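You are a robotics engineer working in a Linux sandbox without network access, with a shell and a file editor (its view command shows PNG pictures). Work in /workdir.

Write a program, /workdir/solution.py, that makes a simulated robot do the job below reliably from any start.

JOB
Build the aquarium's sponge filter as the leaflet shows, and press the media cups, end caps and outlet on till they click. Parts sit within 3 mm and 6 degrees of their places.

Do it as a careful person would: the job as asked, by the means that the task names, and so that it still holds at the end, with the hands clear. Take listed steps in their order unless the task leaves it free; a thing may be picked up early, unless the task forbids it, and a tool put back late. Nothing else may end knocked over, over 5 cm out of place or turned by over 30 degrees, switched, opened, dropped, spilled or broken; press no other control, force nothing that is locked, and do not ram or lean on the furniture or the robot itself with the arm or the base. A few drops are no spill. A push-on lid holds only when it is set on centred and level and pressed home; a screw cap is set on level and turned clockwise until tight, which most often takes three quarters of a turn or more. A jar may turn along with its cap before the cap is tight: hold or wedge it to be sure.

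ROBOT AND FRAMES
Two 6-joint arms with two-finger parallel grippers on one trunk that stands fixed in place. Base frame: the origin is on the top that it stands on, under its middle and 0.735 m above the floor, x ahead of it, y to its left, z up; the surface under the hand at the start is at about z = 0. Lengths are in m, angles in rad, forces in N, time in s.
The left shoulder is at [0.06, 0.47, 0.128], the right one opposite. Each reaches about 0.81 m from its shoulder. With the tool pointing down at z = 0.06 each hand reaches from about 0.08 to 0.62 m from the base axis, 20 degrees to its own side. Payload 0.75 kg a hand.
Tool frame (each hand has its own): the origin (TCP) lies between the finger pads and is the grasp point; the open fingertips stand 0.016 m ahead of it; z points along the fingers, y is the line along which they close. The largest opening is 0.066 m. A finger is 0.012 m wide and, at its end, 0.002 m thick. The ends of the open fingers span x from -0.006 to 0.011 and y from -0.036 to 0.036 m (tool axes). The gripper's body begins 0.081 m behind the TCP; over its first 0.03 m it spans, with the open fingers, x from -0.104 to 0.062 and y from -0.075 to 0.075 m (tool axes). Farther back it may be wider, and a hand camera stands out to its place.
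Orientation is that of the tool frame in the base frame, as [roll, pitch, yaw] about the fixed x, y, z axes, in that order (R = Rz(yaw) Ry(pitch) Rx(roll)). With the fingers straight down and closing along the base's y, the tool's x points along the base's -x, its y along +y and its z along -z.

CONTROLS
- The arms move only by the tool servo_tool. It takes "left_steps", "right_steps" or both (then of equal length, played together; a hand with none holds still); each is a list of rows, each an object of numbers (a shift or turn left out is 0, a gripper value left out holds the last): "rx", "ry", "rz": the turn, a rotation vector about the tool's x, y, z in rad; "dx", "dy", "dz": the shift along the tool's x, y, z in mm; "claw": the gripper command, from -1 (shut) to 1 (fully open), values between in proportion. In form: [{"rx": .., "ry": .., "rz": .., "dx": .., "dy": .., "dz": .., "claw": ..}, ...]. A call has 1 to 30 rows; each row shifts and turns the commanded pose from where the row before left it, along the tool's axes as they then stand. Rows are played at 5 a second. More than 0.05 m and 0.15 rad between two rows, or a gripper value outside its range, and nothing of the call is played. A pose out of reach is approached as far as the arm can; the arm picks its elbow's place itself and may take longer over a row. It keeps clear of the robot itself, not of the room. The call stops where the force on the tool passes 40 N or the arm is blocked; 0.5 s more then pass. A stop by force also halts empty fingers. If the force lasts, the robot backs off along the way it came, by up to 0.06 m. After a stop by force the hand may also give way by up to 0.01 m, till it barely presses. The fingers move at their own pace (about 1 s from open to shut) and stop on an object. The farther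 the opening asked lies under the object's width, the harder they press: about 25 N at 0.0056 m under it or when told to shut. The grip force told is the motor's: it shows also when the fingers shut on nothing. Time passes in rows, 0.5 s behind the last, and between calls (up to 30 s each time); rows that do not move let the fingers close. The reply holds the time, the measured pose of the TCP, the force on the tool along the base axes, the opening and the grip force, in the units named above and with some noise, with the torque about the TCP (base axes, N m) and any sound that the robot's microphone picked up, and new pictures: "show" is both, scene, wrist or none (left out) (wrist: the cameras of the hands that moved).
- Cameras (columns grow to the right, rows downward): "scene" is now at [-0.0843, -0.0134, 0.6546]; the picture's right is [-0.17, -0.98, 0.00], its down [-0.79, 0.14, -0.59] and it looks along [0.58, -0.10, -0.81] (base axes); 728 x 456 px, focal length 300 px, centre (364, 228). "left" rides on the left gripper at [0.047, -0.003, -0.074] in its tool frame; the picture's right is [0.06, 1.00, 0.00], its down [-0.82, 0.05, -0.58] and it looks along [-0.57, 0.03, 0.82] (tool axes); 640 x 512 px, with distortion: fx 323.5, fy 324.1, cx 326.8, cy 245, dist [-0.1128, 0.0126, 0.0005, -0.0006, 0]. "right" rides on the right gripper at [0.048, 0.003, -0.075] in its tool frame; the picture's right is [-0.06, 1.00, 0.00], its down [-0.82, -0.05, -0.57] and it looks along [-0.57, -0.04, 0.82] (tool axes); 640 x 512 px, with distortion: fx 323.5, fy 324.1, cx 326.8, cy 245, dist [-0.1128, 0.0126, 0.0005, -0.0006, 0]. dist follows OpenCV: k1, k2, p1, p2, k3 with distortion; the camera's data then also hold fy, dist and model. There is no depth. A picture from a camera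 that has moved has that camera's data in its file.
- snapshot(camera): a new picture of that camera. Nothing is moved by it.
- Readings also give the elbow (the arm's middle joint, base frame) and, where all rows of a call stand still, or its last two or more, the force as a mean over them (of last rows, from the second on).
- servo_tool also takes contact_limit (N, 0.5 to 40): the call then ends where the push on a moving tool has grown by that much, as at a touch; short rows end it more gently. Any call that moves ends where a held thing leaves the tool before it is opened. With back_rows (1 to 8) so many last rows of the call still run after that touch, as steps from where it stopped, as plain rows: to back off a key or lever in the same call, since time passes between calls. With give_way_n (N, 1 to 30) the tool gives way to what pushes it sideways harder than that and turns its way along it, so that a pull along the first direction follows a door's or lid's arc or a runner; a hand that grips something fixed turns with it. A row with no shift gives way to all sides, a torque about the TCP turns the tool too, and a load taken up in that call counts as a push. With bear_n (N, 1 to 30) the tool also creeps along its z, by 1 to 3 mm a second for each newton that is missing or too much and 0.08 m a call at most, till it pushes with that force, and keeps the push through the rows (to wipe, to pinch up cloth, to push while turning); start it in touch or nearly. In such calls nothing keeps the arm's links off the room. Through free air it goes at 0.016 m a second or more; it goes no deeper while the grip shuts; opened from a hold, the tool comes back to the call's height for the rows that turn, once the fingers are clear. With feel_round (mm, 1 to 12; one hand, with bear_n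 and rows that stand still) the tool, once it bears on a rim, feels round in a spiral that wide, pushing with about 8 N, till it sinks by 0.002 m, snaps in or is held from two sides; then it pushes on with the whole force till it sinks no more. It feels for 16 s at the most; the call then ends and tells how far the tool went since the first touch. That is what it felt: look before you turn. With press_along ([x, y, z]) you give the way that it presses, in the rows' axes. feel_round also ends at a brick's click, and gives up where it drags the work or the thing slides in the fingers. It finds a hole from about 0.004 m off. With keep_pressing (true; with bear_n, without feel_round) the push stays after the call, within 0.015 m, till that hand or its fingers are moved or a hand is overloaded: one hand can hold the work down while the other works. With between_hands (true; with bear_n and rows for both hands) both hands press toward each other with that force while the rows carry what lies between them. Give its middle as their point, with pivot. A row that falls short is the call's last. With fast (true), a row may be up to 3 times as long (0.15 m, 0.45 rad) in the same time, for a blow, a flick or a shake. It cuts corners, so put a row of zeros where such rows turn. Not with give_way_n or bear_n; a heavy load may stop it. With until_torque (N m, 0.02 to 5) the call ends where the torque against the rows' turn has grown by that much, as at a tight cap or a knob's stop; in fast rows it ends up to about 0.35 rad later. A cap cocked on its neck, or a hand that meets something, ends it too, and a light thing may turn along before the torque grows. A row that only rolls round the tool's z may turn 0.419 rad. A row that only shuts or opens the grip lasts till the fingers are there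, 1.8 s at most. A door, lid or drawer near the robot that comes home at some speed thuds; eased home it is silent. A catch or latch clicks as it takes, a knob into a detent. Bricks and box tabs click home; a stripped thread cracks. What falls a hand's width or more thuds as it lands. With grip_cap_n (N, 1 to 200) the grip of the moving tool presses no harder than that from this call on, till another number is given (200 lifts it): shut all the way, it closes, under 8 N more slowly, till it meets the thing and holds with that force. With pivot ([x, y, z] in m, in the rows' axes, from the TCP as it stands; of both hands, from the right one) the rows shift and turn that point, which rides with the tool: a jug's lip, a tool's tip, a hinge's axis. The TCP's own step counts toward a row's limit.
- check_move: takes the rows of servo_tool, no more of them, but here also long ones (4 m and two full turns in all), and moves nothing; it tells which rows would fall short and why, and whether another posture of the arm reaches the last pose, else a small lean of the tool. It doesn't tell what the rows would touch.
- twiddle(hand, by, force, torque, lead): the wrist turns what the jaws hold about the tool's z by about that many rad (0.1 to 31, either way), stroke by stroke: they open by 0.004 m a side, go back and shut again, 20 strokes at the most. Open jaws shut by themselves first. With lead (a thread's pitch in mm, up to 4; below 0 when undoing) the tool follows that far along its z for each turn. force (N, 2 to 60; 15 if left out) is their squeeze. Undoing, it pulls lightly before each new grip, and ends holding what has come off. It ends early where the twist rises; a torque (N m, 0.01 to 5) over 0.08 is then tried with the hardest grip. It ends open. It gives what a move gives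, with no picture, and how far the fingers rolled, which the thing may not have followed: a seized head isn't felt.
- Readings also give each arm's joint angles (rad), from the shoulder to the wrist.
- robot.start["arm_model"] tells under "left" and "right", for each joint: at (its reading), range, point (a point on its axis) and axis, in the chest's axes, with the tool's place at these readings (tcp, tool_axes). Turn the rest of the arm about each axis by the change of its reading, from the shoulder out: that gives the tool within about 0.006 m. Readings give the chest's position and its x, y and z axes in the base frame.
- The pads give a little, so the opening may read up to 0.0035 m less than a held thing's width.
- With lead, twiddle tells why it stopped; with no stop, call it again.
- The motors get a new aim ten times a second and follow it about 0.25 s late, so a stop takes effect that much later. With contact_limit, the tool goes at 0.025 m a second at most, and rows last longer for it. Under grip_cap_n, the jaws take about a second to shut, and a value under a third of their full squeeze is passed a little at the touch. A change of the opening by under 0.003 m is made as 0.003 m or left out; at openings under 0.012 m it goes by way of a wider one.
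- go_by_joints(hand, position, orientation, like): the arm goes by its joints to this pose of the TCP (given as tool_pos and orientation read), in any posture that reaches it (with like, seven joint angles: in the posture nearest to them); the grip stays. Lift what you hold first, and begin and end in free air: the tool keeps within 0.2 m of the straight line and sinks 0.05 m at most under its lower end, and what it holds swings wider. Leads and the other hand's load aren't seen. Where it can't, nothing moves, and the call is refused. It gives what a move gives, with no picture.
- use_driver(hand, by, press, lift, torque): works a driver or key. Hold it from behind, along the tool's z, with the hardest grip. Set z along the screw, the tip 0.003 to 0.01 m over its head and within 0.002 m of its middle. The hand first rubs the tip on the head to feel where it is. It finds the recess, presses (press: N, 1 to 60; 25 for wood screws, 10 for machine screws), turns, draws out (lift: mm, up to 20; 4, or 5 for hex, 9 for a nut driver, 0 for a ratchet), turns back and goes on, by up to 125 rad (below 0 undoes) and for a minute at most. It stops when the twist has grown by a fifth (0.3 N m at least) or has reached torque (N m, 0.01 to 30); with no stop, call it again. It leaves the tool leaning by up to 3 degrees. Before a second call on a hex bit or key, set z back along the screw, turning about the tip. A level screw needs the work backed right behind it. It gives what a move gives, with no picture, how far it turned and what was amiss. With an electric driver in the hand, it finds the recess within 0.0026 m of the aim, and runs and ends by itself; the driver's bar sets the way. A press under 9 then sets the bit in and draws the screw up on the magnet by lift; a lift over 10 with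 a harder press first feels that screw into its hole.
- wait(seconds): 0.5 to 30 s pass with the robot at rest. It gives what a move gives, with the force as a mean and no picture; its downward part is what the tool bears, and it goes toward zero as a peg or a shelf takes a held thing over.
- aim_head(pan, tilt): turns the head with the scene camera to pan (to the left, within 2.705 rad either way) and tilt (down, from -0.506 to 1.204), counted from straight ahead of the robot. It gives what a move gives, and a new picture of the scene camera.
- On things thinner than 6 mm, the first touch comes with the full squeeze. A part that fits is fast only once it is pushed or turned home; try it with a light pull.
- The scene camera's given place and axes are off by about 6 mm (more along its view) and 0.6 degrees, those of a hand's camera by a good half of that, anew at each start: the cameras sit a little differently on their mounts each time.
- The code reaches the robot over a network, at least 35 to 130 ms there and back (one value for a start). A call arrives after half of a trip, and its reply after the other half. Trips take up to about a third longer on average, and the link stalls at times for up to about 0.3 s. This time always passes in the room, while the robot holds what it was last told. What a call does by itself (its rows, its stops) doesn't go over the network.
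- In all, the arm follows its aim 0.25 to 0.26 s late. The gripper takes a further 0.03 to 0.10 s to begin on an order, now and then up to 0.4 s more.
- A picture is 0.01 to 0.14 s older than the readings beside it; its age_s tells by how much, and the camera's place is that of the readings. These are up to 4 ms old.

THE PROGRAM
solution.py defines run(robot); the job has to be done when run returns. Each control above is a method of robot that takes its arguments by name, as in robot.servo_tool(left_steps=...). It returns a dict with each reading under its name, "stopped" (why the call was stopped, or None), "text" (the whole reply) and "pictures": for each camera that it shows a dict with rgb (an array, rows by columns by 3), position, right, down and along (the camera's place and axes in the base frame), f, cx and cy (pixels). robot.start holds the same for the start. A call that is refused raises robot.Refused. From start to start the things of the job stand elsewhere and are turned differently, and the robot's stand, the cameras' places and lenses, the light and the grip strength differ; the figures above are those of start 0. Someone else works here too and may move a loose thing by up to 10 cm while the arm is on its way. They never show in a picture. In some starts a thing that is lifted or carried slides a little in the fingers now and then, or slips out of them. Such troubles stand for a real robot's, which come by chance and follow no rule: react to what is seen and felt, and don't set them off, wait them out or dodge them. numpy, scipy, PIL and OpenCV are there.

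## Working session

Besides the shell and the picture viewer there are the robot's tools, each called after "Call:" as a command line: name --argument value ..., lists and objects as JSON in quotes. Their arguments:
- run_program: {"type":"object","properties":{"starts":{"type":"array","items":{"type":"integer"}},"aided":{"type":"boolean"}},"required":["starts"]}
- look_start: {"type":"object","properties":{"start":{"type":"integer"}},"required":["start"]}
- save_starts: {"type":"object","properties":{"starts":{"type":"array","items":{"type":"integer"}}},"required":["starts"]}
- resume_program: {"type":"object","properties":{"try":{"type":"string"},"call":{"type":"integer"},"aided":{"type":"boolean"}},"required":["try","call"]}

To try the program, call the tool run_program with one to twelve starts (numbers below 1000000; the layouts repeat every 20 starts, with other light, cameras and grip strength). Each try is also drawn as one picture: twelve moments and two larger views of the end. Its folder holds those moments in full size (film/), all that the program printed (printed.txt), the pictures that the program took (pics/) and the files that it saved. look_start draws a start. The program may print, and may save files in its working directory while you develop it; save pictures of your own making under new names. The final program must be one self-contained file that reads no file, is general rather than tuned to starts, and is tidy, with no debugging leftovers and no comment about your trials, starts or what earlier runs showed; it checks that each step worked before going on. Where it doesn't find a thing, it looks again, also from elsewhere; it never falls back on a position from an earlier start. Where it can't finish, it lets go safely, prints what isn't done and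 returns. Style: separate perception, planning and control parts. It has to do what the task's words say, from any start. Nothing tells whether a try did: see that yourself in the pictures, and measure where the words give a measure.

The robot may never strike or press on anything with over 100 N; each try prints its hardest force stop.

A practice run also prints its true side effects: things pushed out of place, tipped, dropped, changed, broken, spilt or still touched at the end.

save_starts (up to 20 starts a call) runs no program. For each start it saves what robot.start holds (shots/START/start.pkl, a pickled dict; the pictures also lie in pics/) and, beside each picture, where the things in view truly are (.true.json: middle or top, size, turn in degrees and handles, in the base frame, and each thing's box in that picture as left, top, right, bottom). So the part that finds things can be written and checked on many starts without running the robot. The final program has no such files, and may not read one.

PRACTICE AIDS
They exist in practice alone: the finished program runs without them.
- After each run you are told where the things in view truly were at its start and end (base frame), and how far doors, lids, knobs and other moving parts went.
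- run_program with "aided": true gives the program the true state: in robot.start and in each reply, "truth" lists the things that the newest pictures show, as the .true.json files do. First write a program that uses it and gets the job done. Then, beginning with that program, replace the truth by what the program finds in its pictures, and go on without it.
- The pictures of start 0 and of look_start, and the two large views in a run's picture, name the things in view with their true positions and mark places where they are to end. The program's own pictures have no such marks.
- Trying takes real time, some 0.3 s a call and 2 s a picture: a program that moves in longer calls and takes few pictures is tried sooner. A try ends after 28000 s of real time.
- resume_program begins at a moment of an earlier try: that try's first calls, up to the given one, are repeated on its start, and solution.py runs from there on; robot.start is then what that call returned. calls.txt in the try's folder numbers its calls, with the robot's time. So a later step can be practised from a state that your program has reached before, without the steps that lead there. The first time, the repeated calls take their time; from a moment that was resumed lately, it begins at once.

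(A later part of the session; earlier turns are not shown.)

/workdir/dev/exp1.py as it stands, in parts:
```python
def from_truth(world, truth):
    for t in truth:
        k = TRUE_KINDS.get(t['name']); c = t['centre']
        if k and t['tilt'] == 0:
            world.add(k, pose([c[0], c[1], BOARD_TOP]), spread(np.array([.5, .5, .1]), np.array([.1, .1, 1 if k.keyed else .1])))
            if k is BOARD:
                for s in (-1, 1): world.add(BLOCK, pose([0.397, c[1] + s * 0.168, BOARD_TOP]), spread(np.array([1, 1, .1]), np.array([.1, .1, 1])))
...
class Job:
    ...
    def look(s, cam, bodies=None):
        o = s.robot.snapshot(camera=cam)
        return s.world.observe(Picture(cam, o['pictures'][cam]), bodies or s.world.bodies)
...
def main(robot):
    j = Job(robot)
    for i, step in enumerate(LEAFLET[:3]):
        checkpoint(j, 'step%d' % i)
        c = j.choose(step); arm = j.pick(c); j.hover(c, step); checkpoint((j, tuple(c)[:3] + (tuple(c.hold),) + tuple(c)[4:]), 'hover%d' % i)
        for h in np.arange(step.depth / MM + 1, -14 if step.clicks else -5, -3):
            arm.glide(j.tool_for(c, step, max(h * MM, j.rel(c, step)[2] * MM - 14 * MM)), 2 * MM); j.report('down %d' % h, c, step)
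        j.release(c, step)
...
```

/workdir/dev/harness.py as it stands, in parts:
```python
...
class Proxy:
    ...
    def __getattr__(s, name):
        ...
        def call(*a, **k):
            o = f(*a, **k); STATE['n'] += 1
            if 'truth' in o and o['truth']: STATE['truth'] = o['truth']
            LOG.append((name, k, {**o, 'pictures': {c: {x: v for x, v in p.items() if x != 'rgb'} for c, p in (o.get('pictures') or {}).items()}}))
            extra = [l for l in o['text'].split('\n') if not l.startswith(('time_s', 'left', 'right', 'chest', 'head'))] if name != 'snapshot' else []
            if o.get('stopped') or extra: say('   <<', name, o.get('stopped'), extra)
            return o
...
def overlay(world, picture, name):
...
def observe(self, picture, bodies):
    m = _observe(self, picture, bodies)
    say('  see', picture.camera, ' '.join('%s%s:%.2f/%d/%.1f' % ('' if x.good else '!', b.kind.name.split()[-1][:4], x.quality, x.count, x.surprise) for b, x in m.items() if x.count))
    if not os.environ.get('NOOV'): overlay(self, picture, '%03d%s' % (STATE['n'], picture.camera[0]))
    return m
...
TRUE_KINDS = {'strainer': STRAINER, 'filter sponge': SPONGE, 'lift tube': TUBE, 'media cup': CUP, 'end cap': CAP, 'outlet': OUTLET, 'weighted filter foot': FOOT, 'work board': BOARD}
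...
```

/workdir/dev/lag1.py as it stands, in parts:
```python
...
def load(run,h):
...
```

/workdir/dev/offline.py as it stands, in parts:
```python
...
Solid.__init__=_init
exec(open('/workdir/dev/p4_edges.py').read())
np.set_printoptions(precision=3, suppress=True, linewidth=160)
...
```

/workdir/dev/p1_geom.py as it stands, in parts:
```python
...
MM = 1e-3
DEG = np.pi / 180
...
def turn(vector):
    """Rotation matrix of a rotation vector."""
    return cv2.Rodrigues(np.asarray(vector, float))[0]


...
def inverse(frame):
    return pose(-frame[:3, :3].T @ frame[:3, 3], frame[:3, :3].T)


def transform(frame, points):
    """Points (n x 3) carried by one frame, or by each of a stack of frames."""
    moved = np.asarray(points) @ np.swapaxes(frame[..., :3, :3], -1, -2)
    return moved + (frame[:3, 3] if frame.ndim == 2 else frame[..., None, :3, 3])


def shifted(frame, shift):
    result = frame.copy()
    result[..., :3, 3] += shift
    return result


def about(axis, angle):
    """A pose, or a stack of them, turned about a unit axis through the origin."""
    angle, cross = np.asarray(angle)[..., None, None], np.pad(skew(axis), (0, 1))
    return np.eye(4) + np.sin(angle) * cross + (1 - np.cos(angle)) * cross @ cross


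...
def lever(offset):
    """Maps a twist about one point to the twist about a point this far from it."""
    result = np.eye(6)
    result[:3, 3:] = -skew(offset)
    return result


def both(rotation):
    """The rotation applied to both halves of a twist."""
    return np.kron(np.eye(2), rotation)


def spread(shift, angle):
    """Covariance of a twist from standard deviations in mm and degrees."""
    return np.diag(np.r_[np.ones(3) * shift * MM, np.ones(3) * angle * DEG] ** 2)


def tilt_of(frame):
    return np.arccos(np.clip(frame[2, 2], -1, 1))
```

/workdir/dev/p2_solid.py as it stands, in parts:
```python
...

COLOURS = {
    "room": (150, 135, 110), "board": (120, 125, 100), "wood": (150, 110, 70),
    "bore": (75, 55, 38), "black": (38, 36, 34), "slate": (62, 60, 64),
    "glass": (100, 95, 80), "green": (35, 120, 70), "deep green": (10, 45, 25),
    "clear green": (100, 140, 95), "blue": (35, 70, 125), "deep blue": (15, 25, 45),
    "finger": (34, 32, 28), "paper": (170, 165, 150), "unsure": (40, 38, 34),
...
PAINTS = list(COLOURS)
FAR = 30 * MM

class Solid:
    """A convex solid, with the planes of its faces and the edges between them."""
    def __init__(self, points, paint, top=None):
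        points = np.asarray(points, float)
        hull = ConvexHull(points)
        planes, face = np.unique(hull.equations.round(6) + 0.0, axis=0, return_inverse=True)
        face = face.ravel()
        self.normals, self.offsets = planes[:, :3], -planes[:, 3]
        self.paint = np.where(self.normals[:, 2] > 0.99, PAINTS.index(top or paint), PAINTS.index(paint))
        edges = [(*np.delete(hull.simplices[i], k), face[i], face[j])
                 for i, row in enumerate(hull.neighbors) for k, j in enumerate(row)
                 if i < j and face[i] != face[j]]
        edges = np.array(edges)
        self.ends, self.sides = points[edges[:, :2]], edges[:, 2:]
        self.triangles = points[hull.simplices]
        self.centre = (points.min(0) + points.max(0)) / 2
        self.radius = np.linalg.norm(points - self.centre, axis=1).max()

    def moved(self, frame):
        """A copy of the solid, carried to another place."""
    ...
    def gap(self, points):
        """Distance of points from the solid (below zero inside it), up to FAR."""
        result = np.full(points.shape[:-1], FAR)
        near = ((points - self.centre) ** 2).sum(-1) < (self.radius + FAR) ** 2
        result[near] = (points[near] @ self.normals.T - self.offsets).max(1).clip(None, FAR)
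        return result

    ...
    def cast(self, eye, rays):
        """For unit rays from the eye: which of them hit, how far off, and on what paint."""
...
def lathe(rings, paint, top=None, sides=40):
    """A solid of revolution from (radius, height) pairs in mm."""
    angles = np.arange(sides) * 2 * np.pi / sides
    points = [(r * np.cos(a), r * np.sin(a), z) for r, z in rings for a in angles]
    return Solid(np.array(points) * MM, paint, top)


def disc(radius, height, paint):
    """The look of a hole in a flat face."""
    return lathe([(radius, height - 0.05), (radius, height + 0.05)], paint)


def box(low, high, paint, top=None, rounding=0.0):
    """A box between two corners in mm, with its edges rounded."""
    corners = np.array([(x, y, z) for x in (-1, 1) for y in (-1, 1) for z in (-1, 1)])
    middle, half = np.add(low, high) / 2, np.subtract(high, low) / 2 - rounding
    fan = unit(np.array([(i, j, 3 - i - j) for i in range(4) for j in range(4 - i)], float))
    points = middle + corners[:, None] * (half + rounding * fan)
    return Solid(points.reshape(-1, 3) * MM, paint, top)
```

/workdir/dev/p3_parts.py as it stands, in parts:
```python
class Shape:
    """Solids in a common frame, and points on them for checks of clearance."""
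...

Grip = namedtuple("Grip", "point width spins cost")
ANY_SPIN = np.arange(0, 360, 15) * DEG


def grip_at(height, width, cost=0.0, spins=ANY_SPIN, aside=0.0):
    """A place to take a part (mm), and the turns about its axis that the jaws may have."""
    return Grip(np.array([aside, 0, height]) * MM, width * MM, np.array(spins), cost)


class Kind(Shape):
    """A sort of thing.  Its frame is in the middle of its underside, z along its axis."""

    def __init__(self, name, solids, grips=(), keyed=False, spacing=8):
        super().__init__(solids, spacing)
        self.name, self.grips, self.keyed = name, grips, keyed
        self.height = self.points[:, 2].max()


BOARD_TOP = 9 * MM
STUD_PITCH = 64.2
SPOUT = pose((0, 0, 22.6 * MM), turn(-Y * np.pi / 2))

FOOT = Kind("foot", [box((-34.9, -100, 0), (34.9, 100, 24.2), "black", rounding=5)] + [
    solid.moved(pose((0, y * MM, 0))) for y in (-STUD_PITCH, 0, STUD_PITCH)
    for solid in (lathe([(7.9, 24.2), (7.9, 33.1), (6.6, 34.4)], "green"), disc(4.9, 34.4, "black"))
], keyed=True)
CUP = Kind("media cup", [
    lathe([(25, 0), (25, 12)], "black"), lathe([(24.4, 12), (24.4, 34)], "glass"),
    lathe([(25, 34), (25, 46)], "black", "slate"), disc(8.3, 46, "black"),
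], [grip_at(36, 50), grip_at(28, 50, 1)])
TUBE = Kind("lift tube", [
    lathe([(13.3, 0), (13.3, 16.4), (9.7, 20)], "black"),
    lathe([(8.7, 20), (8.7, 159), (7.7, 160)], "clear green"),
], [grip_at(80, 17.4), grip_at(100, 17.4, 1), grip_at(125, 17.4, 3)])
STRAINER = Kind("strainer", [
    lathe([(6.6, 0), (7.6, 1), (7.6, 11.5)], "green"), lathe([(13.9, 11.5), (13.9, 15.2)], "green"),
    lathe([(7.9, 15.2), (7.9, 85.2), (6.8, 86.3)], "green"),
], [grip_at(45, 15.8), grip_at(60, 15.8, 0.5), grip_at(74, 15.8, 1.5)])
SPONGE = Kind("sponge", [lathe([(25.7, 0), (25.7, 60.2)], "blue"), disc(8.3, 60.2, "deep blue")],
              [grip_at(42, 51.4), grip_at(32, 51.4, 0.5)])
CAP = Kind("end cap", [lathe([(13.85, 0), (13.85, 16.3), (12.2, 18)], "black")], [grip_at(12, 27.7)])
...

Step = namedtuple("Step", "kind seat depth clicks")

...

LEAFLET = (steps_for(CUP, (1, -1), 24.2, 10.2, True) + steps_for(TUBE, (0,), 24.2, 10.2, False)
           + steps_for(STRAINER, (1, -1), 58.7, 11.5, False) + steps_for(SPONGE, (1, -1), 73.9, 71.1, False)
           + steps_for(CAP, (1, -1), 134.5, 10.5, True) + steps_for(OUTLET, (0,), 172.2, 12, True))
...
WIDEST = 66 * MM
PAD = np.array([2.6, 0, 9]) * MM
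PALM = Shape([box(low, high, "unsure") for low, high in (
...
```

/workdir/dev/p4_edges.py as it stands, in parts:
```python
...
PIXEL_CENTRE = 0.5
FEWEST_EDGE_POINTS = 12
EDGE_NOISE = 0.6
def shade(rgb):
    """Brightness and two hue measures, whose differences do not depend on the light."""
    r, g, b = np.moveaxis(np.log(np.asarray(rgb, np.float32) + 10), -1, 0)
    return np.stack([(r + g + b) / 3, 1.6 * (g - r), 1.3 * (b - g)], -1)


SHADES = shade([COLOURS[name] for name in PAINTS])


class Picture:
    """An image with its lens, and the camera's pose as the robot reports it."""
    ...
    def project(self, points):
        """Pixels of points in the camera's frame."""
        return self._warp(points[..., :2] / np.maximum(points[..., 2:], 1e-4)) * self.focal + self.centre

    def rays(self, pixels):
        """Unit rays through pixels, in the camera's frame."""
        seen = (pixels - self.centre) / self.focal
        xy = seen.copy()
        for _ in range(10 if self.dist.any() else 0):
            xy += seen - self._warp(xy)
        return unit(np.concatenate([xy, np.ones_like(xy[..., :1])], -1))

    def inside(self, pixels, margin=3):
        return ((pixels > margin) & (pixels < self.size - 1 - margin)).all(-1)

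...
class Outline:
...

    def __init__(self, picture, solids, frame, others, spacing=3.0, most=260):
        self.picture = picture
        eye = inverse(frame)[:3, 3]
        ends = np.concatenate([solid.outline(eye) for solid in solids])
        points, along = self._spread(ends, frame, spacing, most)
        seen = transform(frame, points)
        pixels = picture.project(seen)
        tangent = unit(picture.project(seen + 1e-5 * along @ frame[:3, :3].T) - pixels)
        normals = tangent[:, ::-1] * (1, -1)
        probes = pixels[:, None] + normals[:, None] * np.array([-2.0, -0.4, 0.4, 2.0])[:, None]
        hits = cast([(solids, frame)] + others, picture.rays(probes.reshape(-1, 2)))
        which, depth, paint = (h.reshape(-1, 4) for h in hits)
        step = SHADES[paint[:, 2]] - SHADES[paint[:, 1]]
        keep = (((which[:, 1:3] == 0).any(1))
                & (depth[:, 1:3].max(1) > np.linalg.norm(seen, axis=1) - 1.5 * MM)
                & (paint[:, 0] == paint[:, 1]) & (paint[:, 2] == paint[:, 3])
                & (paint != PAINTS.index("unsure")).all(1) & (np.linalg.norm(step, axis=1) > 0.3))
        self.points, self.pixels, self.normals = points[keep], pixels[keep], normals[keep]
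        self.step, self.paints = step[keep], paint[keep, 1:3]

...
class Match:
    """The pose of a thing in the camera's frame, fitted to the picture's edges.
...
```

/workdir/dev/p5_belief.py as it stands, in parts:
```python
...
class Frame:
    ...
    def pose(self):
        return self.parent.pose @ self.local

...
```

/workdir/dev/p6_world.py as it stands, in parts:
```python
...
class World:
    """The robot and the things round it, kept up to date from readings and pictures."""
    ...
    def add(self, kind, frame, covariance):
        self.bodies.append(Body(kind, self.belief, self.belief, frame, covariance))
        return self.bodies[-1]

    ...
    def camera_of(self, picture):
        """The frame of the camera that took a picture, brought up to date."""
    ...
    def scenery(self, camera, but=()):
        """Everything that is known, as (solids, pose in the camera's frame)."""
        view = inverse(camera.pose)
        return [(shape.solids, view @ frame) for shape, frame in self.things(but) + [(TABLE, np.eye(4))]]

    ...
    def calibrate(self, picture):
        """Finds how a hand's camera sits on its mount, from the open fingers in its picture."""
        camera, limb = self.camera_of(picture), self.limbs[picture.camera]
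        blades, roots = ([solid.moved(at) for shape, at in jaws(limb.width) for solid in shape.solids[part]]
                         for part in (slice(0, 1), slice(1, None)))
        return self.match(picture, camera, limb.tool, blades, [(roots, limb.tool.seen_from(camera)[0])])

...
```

```bash
cd /workdir; python3 - <<'E'
s=open('dev/p3_parts.py').read()
s=s.replace('''    lathe([(25, 0), (25, 12)], "black"), lathe([(24.4, 12), (24.4, 34)], "glass"),
    lathe([(25, 34), (25, 46)], "black", "slate"), disc(8.3, 46, "black"),''','''    lathe([(25, 0), (25, 10)], "slate"), lathe([(24.4, 10), (24.4, 18)], "unsure"),
    lathe([(24.4, 18), (24.4, 34)], "media"), lathe([(25, 34), (25, 46)], "slate"), disc(8.3, 46, "black"),''')
open('dev/p3_parts.py','w').write(s)
s=open('dev/p2_solid.py').read()
s=s.replace('"glass": (100, 95, 80)','"media": (100, 95, 80)')
open('dev/p2_solid.py','w').write(s)
E
cat > dev/off.py <<'E'
import os; os.environ['OPENBLAS_NUM_THREADS']='1'
import glob
for f in sorted(glob.glob('/workdir/dev/p[0-9a-z]_*.py'))+['/workdir/dev/harness.py','/workdir/dev/exp1.py']: exec(compile(open(f).read(),f,'exec'))
os.makedirs('/tmp/w',exist_ok=True); os.chdir('/tmp/w'); os.environ['NOOV']='1'
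def start_of(i):
    s=pickle.load(open(f'/workdir/shots/{i}/start.pkl','rb')); s['truth']=json.load(open(f'/workdir/shots/{i}/pics/000_scene.true.json'))['things']; return s
E
cat > dev/col1.py <<'E'
exec(open('/workdir/dev/off.py').read())
D={}; im=np.full((700,1400,3),255,np.uint8)
for i in range(20):
    s=start_of(i); w=World(s); from_truth(w,s['truth'])
    for c in ('scene','left','right'):
        p=Picture(c,s['pictures'][c])
        if c!='scene': w.calibrate(p)
        m=w.observe(p,w.bodies); cam=w.camera_of(p)
        st=2; g=np.stack(np.meshgrid(np.arange(0,p.size[0],st),np.arange(0,p.size[1],st)),-1); sh=g.shape[:2]
        which,depth,paint=cast(w.scenery(cam),p.rays(g.reshape(-1,2).astype(float))); lab=(which*100+paint).reshape(sh)
        core=ndimage.minimum_filter(lab,2 if c=='scene' else 3)==ndimage.maximum_filter(lab,2 if c=='scene' else 3); S=p.shades[::st,::st]; paint=paint.reshape(sh); which=which.reshape(sh)
        ref=np.median(S[core&(paint==PAINTS.index('board'))],0)
        if i<20: print(i,c[0],ref,end='; ' if c!='right' else '\n')
        for k,b in enumerate(w.bodies):
            if b in m and m[b].good:
                for pi in np.unique(paint[which==k]):
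                    D.setdefault((b.kind.name,PAINTS[pi],c=='scene'),[]).append(S[core&(which==k)&(paint==pi)]-ref)
for k in sorted(D):
    a=np.vstack(D[k])
    if len(a)>30: print(k,len(a),*np.percentile(a,[5,50,95],axis=0).T)
E
python3 dev/col1.py
```

```text
0 s [ 4.9   0.09 -0.2 ]; 0 l [ 4.75  0.07 -0.2 ]; 0 r [ 4.75  0.06 -0.22]
1 s [ 4.98  0.04 -0.2 ]; 1 l [ 5.    0.09 -0.15]; 1 r [ 4.98  0.01 -0.19]
2 s [ 4.9   0.05 -0.17]; 2 l [ 4.85  0.09 -0.11]; 2 r [ 4.84  0.05 -0.15]
3 s [ 4.8  -0.02 -0.22]; 3 l [ 4.73  0.03 -0.18]; 3 r [ 4.82  0.04 -0.17]
4 s [ 4.87  0.   -0.27]; 4 l [ 4.78  0.01 -0.26]; 4 r [ 4.79  0.07 -0.24]
5 s [ 5.04  0.07 -0.23]; 5 l [ 5.04  0.06 -0.26]; 5 r [ 5.1   0.04 -0.24]
6 s [ 5.12  0.02 -0.24]; 6 l [ 4.83 -0.03 -0.24]; 6 r [ 4.89 -0.02 -0.27]
7 s [ 4.88  0.02 -0.24]; 7 l [ 4.99 -0.04 -0.25]; 7 r [ 4.83 -0.01 -0.24]
8 s [ 4.94  0.05 -0.25]; 8 l [ 5.    0.03 -0.25]; 8 r [ 4.96  0.05 -0.23]
9 s [ 4.92 -0.04 -0.24]; 9 l [ 4.99  0.03 -0.22]; 9 r [ 4.94  0.02 -0.2 ]
10 s [ 4.84  0.14 -0.17]; 10 l [ 4.93  0.02 -0.22]; 10 r [ 4.91  0.1  -0.19]
11 s [ 4.85  0.08 -0.22]; 11 l [ 4.94  0.1  -0.19]; 11 r [ 4.85  0.1  -0.2 ]
12 s [ 4.79  0.03 -0.27]; 12 l [ 4.91  0.04 -0.27]; 12 r [ 4.78  0.1  -0.25]
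13 s [ 4.96  0.04 -0.17]; 13 l [ 4.87  0.05 -0.16]; 13 r [ 4.95  0.07 -0.14]
14 s [ 4.94 -0.02 -0.26]; 14 l [ 4.98 -0.01 -0.26]; 14 r [ 4.81  0.05 -0.23]
15 s [ 5.07  0.11 -0.16]; 15 l [ 5.18  0.12 -0.15]; 15 r [ 5.17  0.06 -0.17]
16 s [ 5.11  0.05 -0.24]; 16 l [ 5.1   0.03 -0.26]; 16 r [ 5.01  0.2  -0.19]
17 s [ 4.96  0.05 -0.2 ]; 17 l [ 5.1   0.05 -0.15]; 17 r [ 4.92  0.11 -0.17]
18 s [ 4.88 -0.01 -0.32]; 18 l [ 4.73  0.01 -0.27]; 18 r [ 5.09  0.02 -0.28]
19 s [ 4.97  0.1  -0.17]; 19 l [ 4.77  0.05 -0.2 ]; 19 r [ 5.03  0.09 -0.16]
('block', 'bore', False) 1627 [-1.43 -0.92 -0.4 ] [-0.55 -0.41 -0.35] [-0.36 -0.17 -0.1 ]
('block', 'bore', True) 120 [-1.68 -0.86 -0.32] [-0.75 -0.48 -0.37] [-0.92 -0.3  -0.14]
('block', 'wood', False) 16621 [-0.88 -0.24  0.12] [-0.49 -0.43 -0.36] [-0.34 -0.25 -0.19]
('block', 'wood', True) 1490 [-1.01 -0.3   0.02] [-0.51 -0.41 -0.22] [-0.43 -0.24 -0.11]
('board', 'board', False) 803322 [-0.33  0.    0.23] [-0.02  0.    0.02] [-0.04  0.    0.03]
('board', 'board', True) 176804 [-0.3   0.    0.21] [-0.03  0.    0.03] [-0.04  0.    0.03]
('end cap', 'black', False) 5459 [-1.39 -1.02 -0.77] [-0.14 -0.07  0.02] [0.01 0.15 0.2 ]
('end cap', 'black', True) 884 [-1.74 -1.07 -0.74] [-0.14 -0.05  0.07] [-0.14  0.12  0.2 ]
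('foot', 'black', False) 144190 [-0.98 -0.64 -0.29] [-0.11 -0.07 -0.02] [0.12 0.18 0.22]
('foot', 'black', True) 10351 [-1.22 -0.77 -0.27] [-0.11 -0.06  0.06] [-0.05  0.17  0.21]
('foot', 'green', False) 1512 [-1.57 -0.52 -0.16] [0.95 1.23 1.99] [-0.53 -0.31 -0.23]
('foot', 'green', True) 81 [-1.62 -1.02 -0.72] [0.67 1.18 2.18] [-0.61 -0.32 -0.12]
('lift tube', 'black', False) 635 [-1.36 -1.09 -0.63] [-0.13 -0.04  0.04] [-0.02  0.09  0.19]
('lift tube', 'black', True) 147 [-1.77 -1.39 -0.38] [-0.11  0.01  0.12] [-0.35  0.01  0.17]
('lift tube', 'clear green', False) 5845 [-0.38 -0.18  0.06] [0.21 0.37 0.46] [-0.23 -0.16 -0.04]
('lift tube', 'clear green', True) 1022 [-0.44 -0.21 -0.  ] [0.09 0.33 0.46] [-0.22 -0.15 -0.01]
('media cup', 'black', False) 1148 [-1.47 -0.37 -0.13] [-0.16 -0.09 -0.06] [0.02 0.07 0.14]
('media cup', 'black', True) 111 [-1.99 -0.4  -0.01] [-0.2  -0.09 -0.05] [-0.08  0.1   0.15]
('media cup', 'media', False) 1019 [-1.03 -0.54 -0.09] [-0.22 -0.09 -0.02] [-0.12 -0.02  0.06]
('media cup', 'media', True) 194 [-1.01 -0.32  0.2 ] [-0.22 -0.1  -0.03] [-0.14  0.02  0.11]
('media cup', 'slate', False) 15581 [-1.06 -0.59 -0.07] [-0.09 -0.05  0.01] [0.1  0.19 0.22]
('media cup', 'slate', True) 2225 [-1.17 -0.68 -0.47] [-0.1  -0.03  0.02] [-0.01  0.19  0.24]
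('media cup', 'unsure', False) 110 [-1.13 -0.94 -0.68] [-0.23 -0.07  0.03] [-0.07  0.02  0.13]
('sponge', 'blue', False) 23103 [-0.96 -0.52 -0.11] [0.5  0.6  0.72] [0.63 0.7  0.76]
('sponge', 'blue', True) 4976 [-1.03 -0.56 -0.15] [0.41 0.59 0.81] [0.57 0.7  0.8 ]
('sponge', 'deep blue', False) 748 [-1.81 -1.35 -0.98] [0.3  0.44 0.55] [0.62 0.69 0.81]
('sponge', 'deep blue', True) 105 [-1.79 -1.25 -1.02] [0.37 0.66 1.38] [0.65 0.79 0.99]
('strainer', 'green', False) 10244 [-1.15 -0.68  0.07] [0.57 1.09 1.42] [-0.43 -0.33 -0.14]
('strainer', 'green', True) 1168 [-1.27 -0.64 -0.28] [0.49 1.06 1.7 ] [-0.61 -0.33 -0.21]
```

```bash
cd /workdir/dev; python3 - <<'E'
s=open('p2_solid.py').read()
a=s.index('COLOURS = {'); b=s.index('FAR = 30')
s=s[:a]+'''# Paints as (brightness, greenness, blueness), counted from the board's: see shade().
LOOKS = {
    "room": (0.15, -0.15, 0.05), "unsure": (-0.6, -0.05, 0.1), "board": (0, 0, 0),
    "wood": (-0.05, -0.43, -0.25), "bore": (-0.9, -0.41, -0.2), "finger": (-1.25, -0.1, 0.05),
    "black": (-1.08, -0.06, 0.14), "slate": (-0.7, -0.06, 0.18), "media": (-0.25, -0.09, 0),
    "green": (-0.6, 1.1, -0.32), "deep green": (-1.6, 1.0, -0.2), "clear green": (-0.18, 0.37, -0.16),
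    "blue": (-0.52, 0.6, 0.7), "deep blue": (-1.35, 0.44, 0.69),
}
PAINTS, SHADES = list(LOOKS), np.array(list(LOOKS.values()), np.float32)
'''+s[b:]
open('p2_solid.py','w').write(s)
s=open('p4_edges.py').read()
s=s.replace('''SHADES = shade([COLOURS[name] for name in PAINTS])


''','')
open('p4_edges.py','w').write(s)

s=open('p3_parts.py').read()
a=s.index('Grip = namedtuple'); b=s.index('Step = namedtuple')
s=s[:a]+'''Grip = namedtuple("Grip", "point width spins cost")


def grip_at(height, width, cost=0.0, spins=range(0, 360, 15), aside=0.0):
    """A place to take a part (mm), and the turns about its axis that the jaws may have (degrees)."""
    return Grip(np.array([aside, 0, height]) * MM, width * MM, np.array(spins) * DEG, cost)


class Kind(Shape):
    """A sort of thing.  Its frame is in the middle of its underside, z along its axis.

    `lying` lists how else it can rest than upright, as (tilt, roll about its axis) in degrees.
    A keyed thing is one that does not look the same from all round.
    """

    def __init__(self, name, count, paint, solids, grips=(), lying=(), keyed=False, spacing=8):
        super().__init__(solids, spacing)
        self.name, self.count, self.paint = name, count, PAINTS.index(paint)
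        self.grips, self.keyed = grips, keyed
        turns = [about(Y, tilt * DEG) @ about(Z, roll * DEG) for tilt, roll in ((0, 0), *lying)]
        self.rests = [self._set_down(frame) for frame in turns]

    def _set_down(self, frame):
        """The turned part standing on z = 0, with its middle over the origin."""
        middle, lowest = transform(frame, self.centre), transform(frame, self.points)[:, 2].min()
        return shifted(frame, -np.r_[middle[:2], lowest])


BOARD_TOP = 9 * MM
STUD_PITCH = 64.2
SPOUT = pose((0, 0, 22.6 * MM), turn(-Y * np.pi / 2))

FOOT = Kind("foot", 1, "slate", [box((-34.9, -100, 0), (34.9, 100, 24.2), "slate", rounding=5)] + [
    solid.moved(pose((0, y * MM, 0))) for y in (-STUD_PITCH, 0, STUD_PITCH)
    for solid in (lathe([(7.9, 24.2), (7.9, 33.1), (6.6, 34.4)], "green"), disc(4.9, 34.4, "slate"))
], keyed=True)
CUP = Kind("media cup", 2, "slate", [
    lathe([(25, 0), (25, 10)], "slate"), lathe([(24.4, 10), (24.4, 18)], "unsure"),
    lathe([(24.4, 18), (24.4, 34)], "media"), lathe([(25, 34), (25, 46)], "slate"), disc(8.3, 46, "black"),
], [grip_at(36, 50), grip_at(26, 50, 1)], [(90, 0)])
TUBE = Kind("lift tube", 1, "clear green", [
    lathe([(13.3, 0), (13.3, 16.4), (9.7, 20)], "black"),
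    lathe([(8.7, 20), (8.7, 159), (7.7, 160)], "clear green"),
], [grip_at(80, 17.4), grip_at(60, 17.4, 0.5), grip_at(100, 17.4, 1), grip_at(125, 17.4, 3)], [(91.8, 0)])
STRAINER = Kind("strainer", 2, "green", [
    lathe([(6.6, 0), (7.6, 1), (7.6, 11.5)], "green"), lathe([(13.9, 11.5), (13.9, 15.2)], "green"),
    lathe([(7.9, 15.2), (7.9, 85.2), (6.8, 86.3)], "green"),
], [grip_at(45, 15.8), grip_at(60, 15.8, 0.5), grip_at(74, 15.8, 1.5)], [(94.8, 0), (68, 0)])
SPONGE = Kind("sponge", 2, "blue", [
    lathe([(25.7, 0), (25.7, 60.2)], "blue"), disc(8.3, 60.2, "deep blue"), disc(8.3, 0, "deep blue"),
], [grip_at(42, 51.4), grip_at(30, 51.4, 0.5)], [(90, 0)])
CAP = Kind("end cap", 2, "black", [lathe([(13.85, 0), (13.85, 16.3), (12.2, 18)], "black")],
           [grip_at(11, 27.7)], [(90, 0)])
OUTLET = Kind("outlet", 1, "green", [
    lathe([(13.5, 0), (13.5, 31.1), (9.6, 35)], "green"), disc(9.1, 0, "deep green"),
    lathe([(8.25, 0), (8.25, 26.1)], "green").moved(SPOUT), disc(6.7, 26.1, "black").moved(SPOUT),
], [grip_at(22.6, 27, spins=(0, 180)), grip_at(22.6, 39.6, spins=(-102, -90, -78, 78, 90, 102), aside=-6.3)],
    [(90, 102), (90, -102), (180, 0)], keyed=True)
BLOCK = Kind("block", 2, "wood", [box((-20.1, -20.1, 0), (20.1, 20.1, 13.6), "wood"), disc(9, 13.6, "bore")],
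             keyed=True)
BOARD = Kind("board", 1, "board", [box((-162, -439.5, -9), (162, 439.5, 0), "board")], keyed=True, spacing=40)
PARTS = (CUP, TUBE, STRAINER, SPONGE, CAP, OUTLET)

TABLE = Shape([box((-150, -700, -20), (800, 700, 0), "wood")], 400)
LEAFLET_ROOM = Shape([Solid(np.array([(x, y, z) for y in (-440, 440) for x, z in (
    (174, -9), (295, 265), (400, 265), (400, -9))]) * MM, "room")], 200)

'''+s[b:]
s=s.replace('PAD = np.array([2.6, 0, 9]) * MM','PAD = np.array([2.6, 0, 11]) * MM')
s=s.replace('LEAFLET = (steps_for','STEPS = (steps_for').replace('\n           + steps_for','\n         + steps_for')
open('p3_parts.py','w').write(s)
E
sed -i 's/LEAFLET\[/STEPS[/' exp1.py
cat > p7_find.py <<'E'


# ======================================================================
# Perception, part 4: finding things whose place is not known.
# ======================================================================

Sighting = namedtuple("Sighting", "kind frame gain share quality")


class Finder:
    """Looks in one picture for things that would explain it better than the known ones do."""

    USUAL_BOARD = np.array([4.93, 0.05, -0.21], np.float32)
    LEAST_SHARE = 0.3
    LEAST_QUALITY = 0.55

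    def __init__(self, picture, view, scenery, level):
        """`view` is the camera's pose; `level` gives the height of the ground at points."""
        self.picture, self.view, self.scenery, self.level = picture, view, list(scenery), level
        self.stride = 1 if picture.camera == "scene" else 2
        columns, rows = np.meshgrid(*(np.arange(0, n, self.stride) for n in picture.size))
        self.grid = rows.shape
        self.rays = picture.rays(np.stack([columns, rows], -1).reshape(-1, 2).astype(float))
        _, self.depth, paint = cast(self.scenery, self.rays)
        shades = picture.shades[rows, columns].reshape(-1, 3)
        on_board = paint == PAINTS.index("board")
        known = on_board.sum() > 2000
        shades = shades - (np.median(shades[on_board], 0) if known else self.USUAL_BOARD)
        self.misfits = np.array([self._misfit(shades, look, 0.05 if known else 0.1) for look in SHADES])
        self.misfits[:2] = 0.5
        self.misfit = self.misfits[paint, np.arange(len(paint))]
        self.telling = paint > 1

    @staticmethod
    def _misfit(shades, look, least):
        """From 0 to 1: how unlike a paint each pixel is."""
        tolerance = np.r_[0.5, [least + 0.25 * np.hypot(*look[1:])] * 2].astype(np.float32)
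        return 1 - np.exp(-0.25 * (((shades - look) / tolerance) ** 2).sum(1))

    def _cover(self, kind, frame):
        """The pixels that a thing would take, with their depth and paint; and how many it spans."""
        which, depth, paint = cast([(kind.solids, inverse(self.view) @ frame)], self.rays)
        shown = np.flatnonzero((depth < self.depth + 2 * MM) & (which == 0))
        return shown, depth[shown], paint[shown], (which == 0).sum()

    def _gain(self, kind, frame):
        """By how many pixels a thing improves the explanation, and that as a share of its size."""
        shown, _, paint, spanned = self._cover(kind, frame)
        telling = self.telling[shown] & (paint > 1)
        gain = (self.misfit[shown] - self.misfits[paint, shown])[telling].sum()
        return gain, gain / max(telling.sum(), 0.4 * spanned, 1)

    def _rough_gains(self, kind, frames):
        """About the same for many poses, from points on the surface."""
        points, normals, paints = kind.samples
        seen = inverse(self.view) @ frames
        points, normals = transform(seen, points), normals @ np.swapaxes(seen[:, :3, :3], 1, 2)
        distance = np.linalg.norm(points, axis=2)
        area = np.clip(-(points * normals).sum(2), 0, None) / distance ** 3
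        pixels = self.picture.project(points)
        column, row = np.moveaxis(np.rint(pixels / self.stride).astype(int), -1, 0)
        at = np.ravel_multi_index((row, column), self.grid, mode="clip")
        counts = self.picture.inside(pixels, 0) & self.telling[at] & (distance < self.depth[at] + 4 * MM)
        return (area * counts * (self.misfit[at] - self.misfits[paints, at])).sum(1)

    def _guesses(self, kind, rest, region):
        """Promising poses of one kind in one way of resting."""
        middle = transform(rest, kind.centre)[2]
        gains = (self.misfit - self.misfits[kind.paint]) * self.telling
        rays = self.rays[gains > 0.45] @ self.view[:3, :3].T
        rays, eye = rays[rays[:, 2] < -0.2], self.view[:3, 3]
        spots = eye + rays * (BOARD_TOP + middle - eye[2]) / rays[:, 2:]
        spots = eye + rays * (self.level(kind, spots) + middle - eye[2])[:, None] / rays[:, 2:]
        pitch = max(7 * MM, kind.reach / 8)
        cells, sizes = np.unique(np.rint(spots[region(spots), :2] / pitch), axis=0, return_counts=True)
        spots = cells[np.argsort(-sizes)[:400]] * pitch
        yaws = np.arange(0, 360, 20) * DEG if kind.keyed or rest[2, 2] ** 2 < 0.9 else [0.0]
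        trials = np.array([(*spot, yaw) for spot in spots for yaw in yaws]).reshape(-1, 3)
        if not len(trials):
            return []

        def frames(trials):
            lifts = np.c_[trials[:, :2], self.level(kind, trials)]
            return shifted(about(Z, trials[:, 2]) @ rest, lifts)

        def gains_of(trials):
            return np.concatenate([self._rough_gains(kind, frames(trials[first:first + 1000]))
                                   for first in range(0, len(trials), 1000)])

        random, gains, guesses = np.random.default_rng(0), gains_of(trials), []
        while gains.max() > 0 and len(guesses) < 2 * kind.count + 3:
            best = trials[gains.argmax()]
            turned = np.cos(trials[:, 2] - best[2]) < 0.5
            gains[(np.linalg.norm(trials[:, :2] - best[:2], axis=1) < kind.reach) & ~turned] = 0
            for scale in (0.6, 0.3, 0.15):
                near = best + np.vstack([np.zeros(3), random.normal(size=(50, 3))]) * scale * (pitch, pitch, 0.35)
                best = near[gains_of(near).argmax()]
            guesses.append(frames(best[None])[0])
        return guesses

    def _sighting(self, kind, frame):
        """A guess, sharpened on the picture's edges and judged."""
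        if self._gain(kind, frame)[1] < 0.6 * self.LEAST_SHARE:
            return None
        back = inverse(self.view)
        doubt = both(back[:3, :3]) @ resting_doubt(kind, frame, 1.0) @ both(back[:3, :3]).T
        match = Match(self.picture, kind.solids, back @ frame, doubt, self.scenery)
        frame = self.view @ match.frame
        return Sighting(kind, frame, *self._gain(kind, frame), match.quality)

    def find(self, wanted, region):
        """Up to so many things of each kind, the most telling first."""
        wanted = dict(wanted)
        sightings = [self._sighting(kind, frame) for kind in wanted if wanted[kind] > 0
                     for rest in kind.rests for frame in self._guesses(kind, rest, region)]
        while True:
            sightings = [s for s in sightings if s and wanted[s.kind] > 0
                         and s.share > self.LEAST_SHARE and s.quality > self.LEAST_QUALITY]
            if not sightings:
                return
            best = max(sightings, key=lambda s: s.gain * (1 + s.quality))
            yield best
            wanted[best.kind] -= 1
            shown, self.depth[shown], paint, _ = self._cover(best.kind, best.frame)
            self.misfit[shown] = np.minimum(self.misfit[shown], self.misfits[paint, shown])
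            self.telling[shown] = False
            sightings = [Sighting(s.kind, s.frame, *self._gain(s.kind, s.frame), s.quality) for s in sightings]


def resting_doubt(kind, frame, scale):
    """Covariance of a guess at a thing's pose.  Upright things stand flat on the ground."""
    reach = scale * max(3.0, kind.reach / MM / 40)
    if frame[2, 2] > 0.99:
        return spread(np.array([reach, reach, 0.2]), np.array([0.15, 0.15, scale * min(6, 200 * MM / kind.reach)]))
    carry = lever(-frame[:3, :3] @ kind.centre)
    return carry @ spread(np.array([reach, reach, 2.0]), np.array([5, 5, 7 * scale])) @ carry.T
E
python3 - <<'E'
s=open('/workdir/dev/p3_parts.py').read()
s=s.replace('''        self.rests = [self._set_down(frame) for frame in turns]
''','''        self.rests = [self._set_down(frame) for frame in turns]
        self.samples = self._sample_surface(130)
''')
s=s.replace('''    def _set_down(self''','''    def _sample_surface(self, count):
        """Points spread evenly over the outer surface, with their normals and paints."""
        corners = np.vstack([solid.triangles for solid in self.solids])
        areas = np.linalg.norm(np.cross(corners[:, 1] - corners[:, 0], corners[:, 2] - corners[:, 0]), axis=1)
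        random = np.random.default_rng(0)
        chosen = np.searchsorted(np.cumsum(areas), (np.arange(count) + 0.5) / count * areas.sum())
        points = np.einsum("nk,nkj->nj", random.dirichlet(np.ones(3), count), corners[chosen])
        normals = np.vstack([solid.normals[solid.faces] for solid in self.solids])[chosen]
        paints = np.concatenate([solid.paint[solid.faces] for solid in self.solids])[chosen]
        outer = np.min([solid.gap(points + 0.5 * MM * normals) for solid in self.solids], 0) > 0
        return points[outer], normals[outer], paints[outer]

    def _set_down(self''')
open('/workdir/dev/p3_parts.py','w').write(s)
s=open('/workdir/dev/p2_solid.py').read()
s=s.replace("self.triangles = points[hull.simplices]","self.triangles, self.faces = points[hull.simplices], face")
open('/workdir/dev/p2_solid.py','w').write(s)
E
cat > find1.py <<'E'
exec(open('/workdir/dev/off.py').read())
for i in map(int,sys.argv[1:]):
    s=start_of(i); w=World(s); p=Picture('scene',s['pictures']['scene']); cam=w.camera_of(p); t=time.time(); out=[]
    level=lambda k,pts: np.full(len(pts),0 if k is BOARD else BOARD_TOP)
    for f in Finder(p,cam.pose,w.scenery(cam),level).find({BOARD:1},lambda q:(q[:,0]>0.1)&(q[:,0]<0.7)&(abs(q[:,1])<0.4)):
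        b=w.add(BOARD,f.frame,resting_doubt(BOARD,f.frame,1)); out.append(f)
    t1=time.time()
    inv=inverse(b.pose)
    for f in Finder(p,cam.pose,w.scenery(cam),level).find({k:k.count for k in PARTS+(FOOT,BLOCK)},lambda q:(abs(transform(inv,q)[:,:2])<(0.165,0.45)).all(1)):
        w.add(f.kind,f.frame,resting_doubt(f.kind,f.frame,1)); out.append(f)
    print(i,'%.1f %.1f'%(t1-t,time.time()-t1),len(out),end=': ')
    for f in out:
        c=transform(f.frame,f.kind.centre); T=[(np.linalg.norm(c[:2]-t['centre'][:2]),t['tilt']) for t in s['truth'] if TRUE_KINDS.get(t['name']) is f.kind]
        d,tl=min(T) if T else (0,0); bad=d>0.025 or abs(tl-tilt_of(f.frame)/DEG)>15
        print('%s%s %.2f/%.2f%s'%('!!' if bad else '',f.kind.name.split()[-1][:4],f.share,f.quality,' d%d t%d'%(d*1000,tilt_of(f.frame)/DEG) if bad else ''),end=', ')
    print(); overlay(w,p,'%03d'%i)
E
python3 find1.py 0 1 2 3 9 13
```

```text
0 0.7 3.7 11: boar 0.54/0.74, foot 0.67/0.88, spon 0.84/1.00, spon 0.80/1.00, cup 0.56/0.88, bloc 0.76/0.96, tube 0.59/0.82, stra 0.75/1.00, bloc 0.71/0.82, stra 0.71/0.98, outl 0.54/0.79, 
1 0.6 3.9 11: boar 0.56/0.92, foot 0.70/0.91, spon 0.85/1.00, spon 0.82/1.00, cup 0.59/0.86, cup 0.57/0.78, bloc 0.75/0.99, stra 0.75/0.95, outl 0.71/1.00, stra 0.68/1.00, bloc 0.72/0.65, 
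2 0.7 3.8 11: boar 0.54/0.96, foot 0.66/0.90, spon 0.80/1.00, spon 0.81/1.00, cup 0.57/0.92, bloc 0.73/0.95, bloc 0.75/0.97, stra 0.77/0.85, stra 0.66/1.00, !!outl 0.64/0.92 d10 t0, !!tube 0.32/0.70 d60 t90, 
3 0.7 4.1 11: boar 0.36/0.82, foot 0.71/0.89, spon 0.86/1.00, spon 0.83/1.00, cup 0.58/0.92, bloc 0.83/0.99, tube 0.62/0.87, bloc 0.80/0.90, stra 0.72/1.00, outl 0.82/1.00, stra 0.76/1.00, 
9 0.5 3.5 8: foot 0.52/0.88, spon 0.81/1.00, spon 0.82/1.00, cup 0.51/0.78, tube 0.58/0.86, stra 0.70/0.99, outl 0.72/0.95, stra 0.67/1.00, 
13 0.7 3.8 11: boar 0.55/0.92, foot 0.69/0.89, spon 0.84/1.00, spon 0.85/1.00, cup 0.55/0.92, tube 0.66/0.87, bloc 0.74/1.00, cup 0.51/0.94, bloc 0.81/1.00, stra 0.73/0.98, !!stra 0.70/0.97 d30 t80, 
```

```bash
cd /workdir/dev; sed -i 's/^FEWEST_EDGE_POINTS = 12/FEWEST_EDGE_POINTS = 10/; s/spacing=3.0, most=260/spacing=2.0, most=200/' p4_edges.py; cat > find2.py <<'E'
exec(open('/workdir/dev/off.py').read())
for i in range(20):
    s=start_of(i); w=World(s); p=Picture('scene',s['pictures']['scene']); cam=w.camera_of(p)
    level=lambda k,pts: np.full(len(pts),0 if k is BOARD else BOARD_TOP)
    F=Finder(p,cam.pose,w.scenery(cam),level); G=F._guesses(BOARD,BOARD.rests[0],lambda q:(q[:,0]>0.1)&(q[:,0]<0.7)&(abs(q[:,1])<0.4))
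    T=[t['centre'] for t in s['truth'] if t['name']=='work board'][0]; print(i,end=' ')
    for g in G[:3]:
        x=F._sighting(BOARD,g); print((g[:2,3]-T[:2])*1000,'%.1f'%((np.degrees(np.arctan2(g[1,0],g[0,0]))+90)%180-90),x and ('%.2f %.2f'%(x.share,x.quality),((x.frame[:2,3]-T[:2])*1000).round()),end=' | ')
    print()
E
python3 find2.py
```

```text
0 [6.62 1.44] -5.0 ('0.54 0.78', array([-4.,  4.])) | [ -5.49 -42.32] -5.1 ('0.55 0.73', array([ -5., -10.])) | [273.41 -39.81] 88.5 ('0.44 0.41', array([277., -21.])) | 
1 [ -0.71 197.08] -1.2 ('0.42 0.72', array([  1., 200.])) | [ 3.74 30.48] -1.0 ('0.56 0.92', array([ 1., 16.])) | [238.03  53.89] -78.8 ('0.29 0.09', array([248.,  42.])) | 
2 [-5.6  31.95] -1.1 ('0.54 0.96', array([-3., -4.])) | [ -3.79 -26.63] 0.4 ('0.54 0.96', array([-3., -5.])) | [ -9.67 364.8 ] 0.6 ('0.30 0.70', array([ -3., 345.])) | 
3 [12.22 -3.87] 0.5 ('0.36 0.82', array([9., 2.])) | [ 10.18 -26.71] 0.2 ('0.36 0.81', array([9., 3.])) | [328.01   4.15] 89.9 ('0.23 0.45', array([287.,  -3.])) | 
4 [10.76 47.41] -2.2 ('0.33 0.77', array([11., 19.])) | [10.46 55.13] -1.1 ('0.33 0.77', array([11., 19.])) | [279.25 -42.22] 86.6 ('0.22 0.32', array([287., -59.])) | 
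5 [-0.56  4.32] -3.0 ('0.55 0.91', array([-0., -6.])) | [-3.12 -5.38] -0.9 ('0.55 0.90', array([-1., -7.])) | [280.46 -49.55] 85.7 ('0.44 0.38', array([278., -22.])) | 
6 [14.79 16.69] -0.6 ('0.47 0.65', array([17., 10.])) | [12.74 46.67] 0.3 ('0.47 0.67', array([17., 10.])) | [259.31  45.96] -83.4 ('0.34 0.17', array([283.,  34.])) | 
7 [-6.99  2.39] -0.3 ('0.45 0.97', array([-8., -3.])) | [ -4.9 -12.6] -0.8 ('0.45 0.98', array([-8., -3.])) | [ 223.53 -160.66] -80.0 None | 
8 [-0.96  0.83] -2.2 ('0.53 0.94', array([5., 4.])) | [ 2.35 -1.2 ] -2.0 ('0.53 0.94', array([5., 4.])) | [187.9   15.55] -59.1 ('0.22 0.03', array([192.,  24.])) | 
9 [16.3  -4.07] -0.2 ('0.25 0.72', array([21.,  7.])) | [19.8  39.42] -0.4 ('0.25 0.74', array([21.,  8.])) | [266.71 189.37] -85.8 None | 
10 [ -3.4  -40.01] -6.7 ('0.46 0.29', array([ 8., -6.])) | [  5.35 -17.53] -0.4 ('0.49 0.84', array([ 5., -6.])) | [ 266.13 -110.88] 89.7 ('0.39 0.35', array([ 284., -102.])) | 
11 [ -2.95 -10.97] -4.4 ('0.55 0.87', array([0., 6.])) | [ 37.52 -21.43] -5.1 ('0.54 0.64', array([1., 2.])) | [237.76 -63.77] -82.0 ('0.39 0.12', array([264., -68.])) | 
12 [-13.98  24.15] -0.9 ('0.41 0.96', array([-9.,  6.])) | [-5.4  15.67] -1.2 ('0.41 0.97', array([-9.,  6.])) | [223.53 -35.  ] -80.0 None | 
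13 [  0.65 -10.95] -1.6 ('0.55 0.92', array([ 7., -4.])) | [20.84 11.13] 0.7 ('0.55 0.92', array([ 7., -4.])) | [271.14  68.02] 74.9 ('0.32 0.06', array([282.,  78.])) | 
14 [  3.9  -23.78] -3.1 ('0.30 0.89', array([ 7., -3.])) | [13.5  17.54] 0.6 ('0.30 0.90', array([ 7., -4.])) | [277.39 -82.41] 84.0 ('0.21 0.28', array([283., -87.])) | 
15 [10.94 -8.22] -1.9 ('0.53 0.84', array([9., 3.])) | [10.09 13.93] -0.1 ('0.53 0.85', array([9., 3.])) | [242.74 -23.47] -78.7 ('0.28 0.04', array([253., -25.])) | 
16 [8.46 4.09] -0.7 ('0.51 0.95', array([14., -1.])) | [15.78 35.07] -0.3 ('0.51 0.95', array([14., -1.])) | [141.47  71.29] -34.5 ('0.30 0.03', array([138.,  78.])) | 
17 [  8.62 -17.18] -0.7 ('0.57 0.92', array([ 8., -9.])) | [15.63 22.15] 1.5 ('0.57 0.95', array([ 8., -9.])) | [246.2  -72.53] -82.3 ('0.35 0.10', array([271., -63.])) | 
18 [-11.34  15.17] -1.4 None | [-4.69  7.99] -1.5 None | [222.97 178.21] -75.1 None | 
19 [-0.96 -7.72] -2.2 ('0.55 0.94', array([ 2., -6.])) | [  1.31 -48.12] -1.2 ('0.55 0.95', array([ 2., -6.])) | [274.86  23.89] 86.6 ('0.37 0.32', array([280.,  34.])) | 
```

```bash
cd /workdir/dev; python3 - <<'E'
s=open('p7_find.py').read()
s=s.replace('''    USUAL_BOARD = np.array([4.93, 0.05, -0.21], np.float32)
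''','')
s=s.replace('''        on_board = paint == PAINTS.index("board")
        known = on_board.sum() > 2000
        shades = shades - (np.median(shades[on_board], 0) if known else self.USUAL_BOARD)
        self.misfits = np.array([self._misfit(shades, look, 0.05 if known else 0.1) for look in SHADES])
''','''        on_board = paint == PAINTS.index("board")
        ground = on_board if on_board.sum() > 2000 else on_board | (paint == PAINTS.index("wood"))
        if ground.any():
            shades = shades - np.median(shades[ground] - SHADES[paint[ground]], 0)
        self.misfits = np.array([self._misfit(shades, look) for look in SHADES])
''')
s=s.replace("def _misfit(shades, look, least):","def _misfit(shades, look):").replace("[least + 0.25 * np.hypot(*look[1:])] * 2].astype","[0.06 + 0.2 * np.hypot(*look[1:])] * 2].astype")
s=s.replace("kind.reach / MM / 40","kind.reach / MM / 30")
open('p7_find.py','w').write(s)
s=open('p3_parts.py').read()
s=s.replace("self._sample_surface(130)","self._sample_surface(int(100 + 1200 * self.reach))")
open('p3_parts.py','w').write(s)
E
python3 find2.py | cut -c1-130 & python3 find1.py 0 2 4 6 9 13 14 18 > /tmp/f1.txt; wait; cat /tmp/f1.txt
```

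```text
0 [-5.6  31.95] -1.1 ('0.39 0.80', array([-3.,  3.])) | [ -3.79 -26.63] 0.4 ('0.40 0.81', array([ -3., -13.])) | [278.03 117.27] -
1 
2 [-4.12 -8.39] 0.7 ('0.34 0.96', array([-3., -5.])) | [-5.2  -7.56] -0.5 ('0.34 0.97', array([-3., -5.])) | [281.6   33.84] -83.0
3 [ 2.52 -8.41] -0.6 ('0.34 0.81', array([9., 3.])) | [ 2.54 18.87] 1.7 ('0.34 0.81', array([9., 3.])) | [277.75  66.97] -84.4 Non
4 [13.87 30.22] 0.3 ('0.34 0.77', array([11., 18.])) | [ 8.08 -3.05] 1.1 ('0.34 0.77', array([11., 18.])) | [275.51 -86.41] -84.4 
5 [-1.85 -6.82] -0.8 ('0.21 0.90', array([-0., -7.])) | [ -6.71 -17.3 ] -1.6 None | [272.84  66.72] -80.1 None | 
6 
7 [-9.74 78.5 ] -0.1 None | [-16.43 -79.35] -1.6 None | [276.85 154.06] -83.0 ('0.16 0.16', array([262., 175.])) | 
8 [-1.69 -2.23] 0.8 ('0.38 0.94', array([5., 3.])) | [ 3.42 67.81] 0.3 ('0.29 0.64', array([ 4., 79.])) | [283.89 114.08] -79.5 ('
9 [17.97 -9.41] 0.9 ('0.27 0.72', array([21., -7.])) | [22.32 38.79] 1.1 ('0.27 0.59', array([24.,  6.])) | [ 301.43 -132.1 ] 88.9
10 
11 
12 [-9.74 28.5 ] -0.1 ('0.45 0.96', array([-9.,  6.])) | [-16.97  -6.88] -1.5 ('0.45 0.97', array([-9.,  6.])) | [  23.35 -345.25]
13 [ 7.93 37.5 ] 0.1 ('0.37 0.92', array([ 7., -4.])) | [  4.04 -40.45] 0.9 ('0.37 0.92', array([ 7., -4.])) | [276.96  14.11] -85
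14 [  1.95 -25.64] -0.8 ('0.30 0.89', array([ 7., -4.])) | [3.42 9.26] 0.3 ('0.30 0.89', array([ 7., -4.])) | [   0.85 -320.15] -1
15 [  3.93 -19.4 ] -0.9 None | [ 8.18 -3.85] -0.8 ('0.19 0.84', array([9., 3.])) | [286.06  21.61] -83.1 None | 
16 
17 
18 [-2.27  5.45] 1.3 ('0.25 0.88', array([-8.,  4.])) | [-11.33  10.56] -0.2 ('0.25 0.91', array([-8.,  4.])) | [270.34  94.84] -7
19 [ 5.85 46.21] 0.1 ('0.34 0.94', array([ 2., -6.])) | [ -3.79 -35.18] 0.4 ('0.34 0.94', array([ 2., -7.])) | [274.83   5.12] -86
0 0.9 4.0 11: boar 0.40/0.81, foot 0.63/0.86, spon 0.82/1.00, spon 0.78/1.00, cup 0.51/0.88, bloc 0.74/0.97, tube 0.57/0.78, stra 0.71/1.00, bloc 0.69/0.89, stra 0.67/0.96, outl 0.56/0.88, 
2 0.9 3.9 10: boar 0.34/0.97, foot 0.62/0.92, spon 0.78/1.00, spon 0.79/1.00, cup 0.54/0.89, bloc 0.71/0.95, bloc 0.74/0.97, stra 0.72/0.88, stra 0.62/1.00, outl 0.60/0.90, 
4 0.7 4.0 11: boar 0.34/0.77, foot 0.63/0.87, spon 0.83/1.00, spon 0.78/1.00, tube 0.63/0.82, bloc 0.72/0.95, cup 0.49/0.86, bloc 0.62/1.00, stra 0.72/1.00, stra 0.72/0.97, outl 0.65/0.98, 
6 0.3 3.6 9: foot 0.38/0.69, spon 0.78/1.00, spon 0.78/1.00, cup 0.42/0.91, cup 0.36/0.89, tube 0.44/0.88, !!stra 0.74/0.75 d43 t71, stra 0.56/1.00, outl 0.73/0.93, 
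9 0.7 3.8 8: foot 0.50/0.88, spon 0.76/1.00, spon 0.77/1.00, cup 0.57/0.78, tube 0.57/0.80, stra 0.65/0.99, outl 0.58/0.83, stra 0.58/1.00, 
13 0.9 3.7 10: boar 0.37/0.92, foot 0.65/0.90, spon 0.82/1.00, spon 0.83/1.00, cup 0.51/0.93, tube 0.65/0.85, bloc 0.72/1.00, bloc 0.79/0.99, stra 0.69/0.96, stra 0.68/0.97, 
14 0.7 3.8 11: boar 0.30/0.89, foot 0.52/0.89, spon 0.81/1.00, spon 0.81/1.00, bloc 0.75/0.98, bloc 0.71/0.94, cup 0.42/0.98, tube 0.51/0.85, outl 0.57/0.95, stra 0.67/1.00, stra 0.68/0.77, 
18 0.7 4.2 9: foot 0.51/0.90, spon 0.78/1.00, cup 0.52/0.91, spon 0.63/0.84, cup 0.50/0.89, tube 0.53/0.76, outl 0.75/1.00, stra 0.66/0.97, stra 0.67/0.92, 
```

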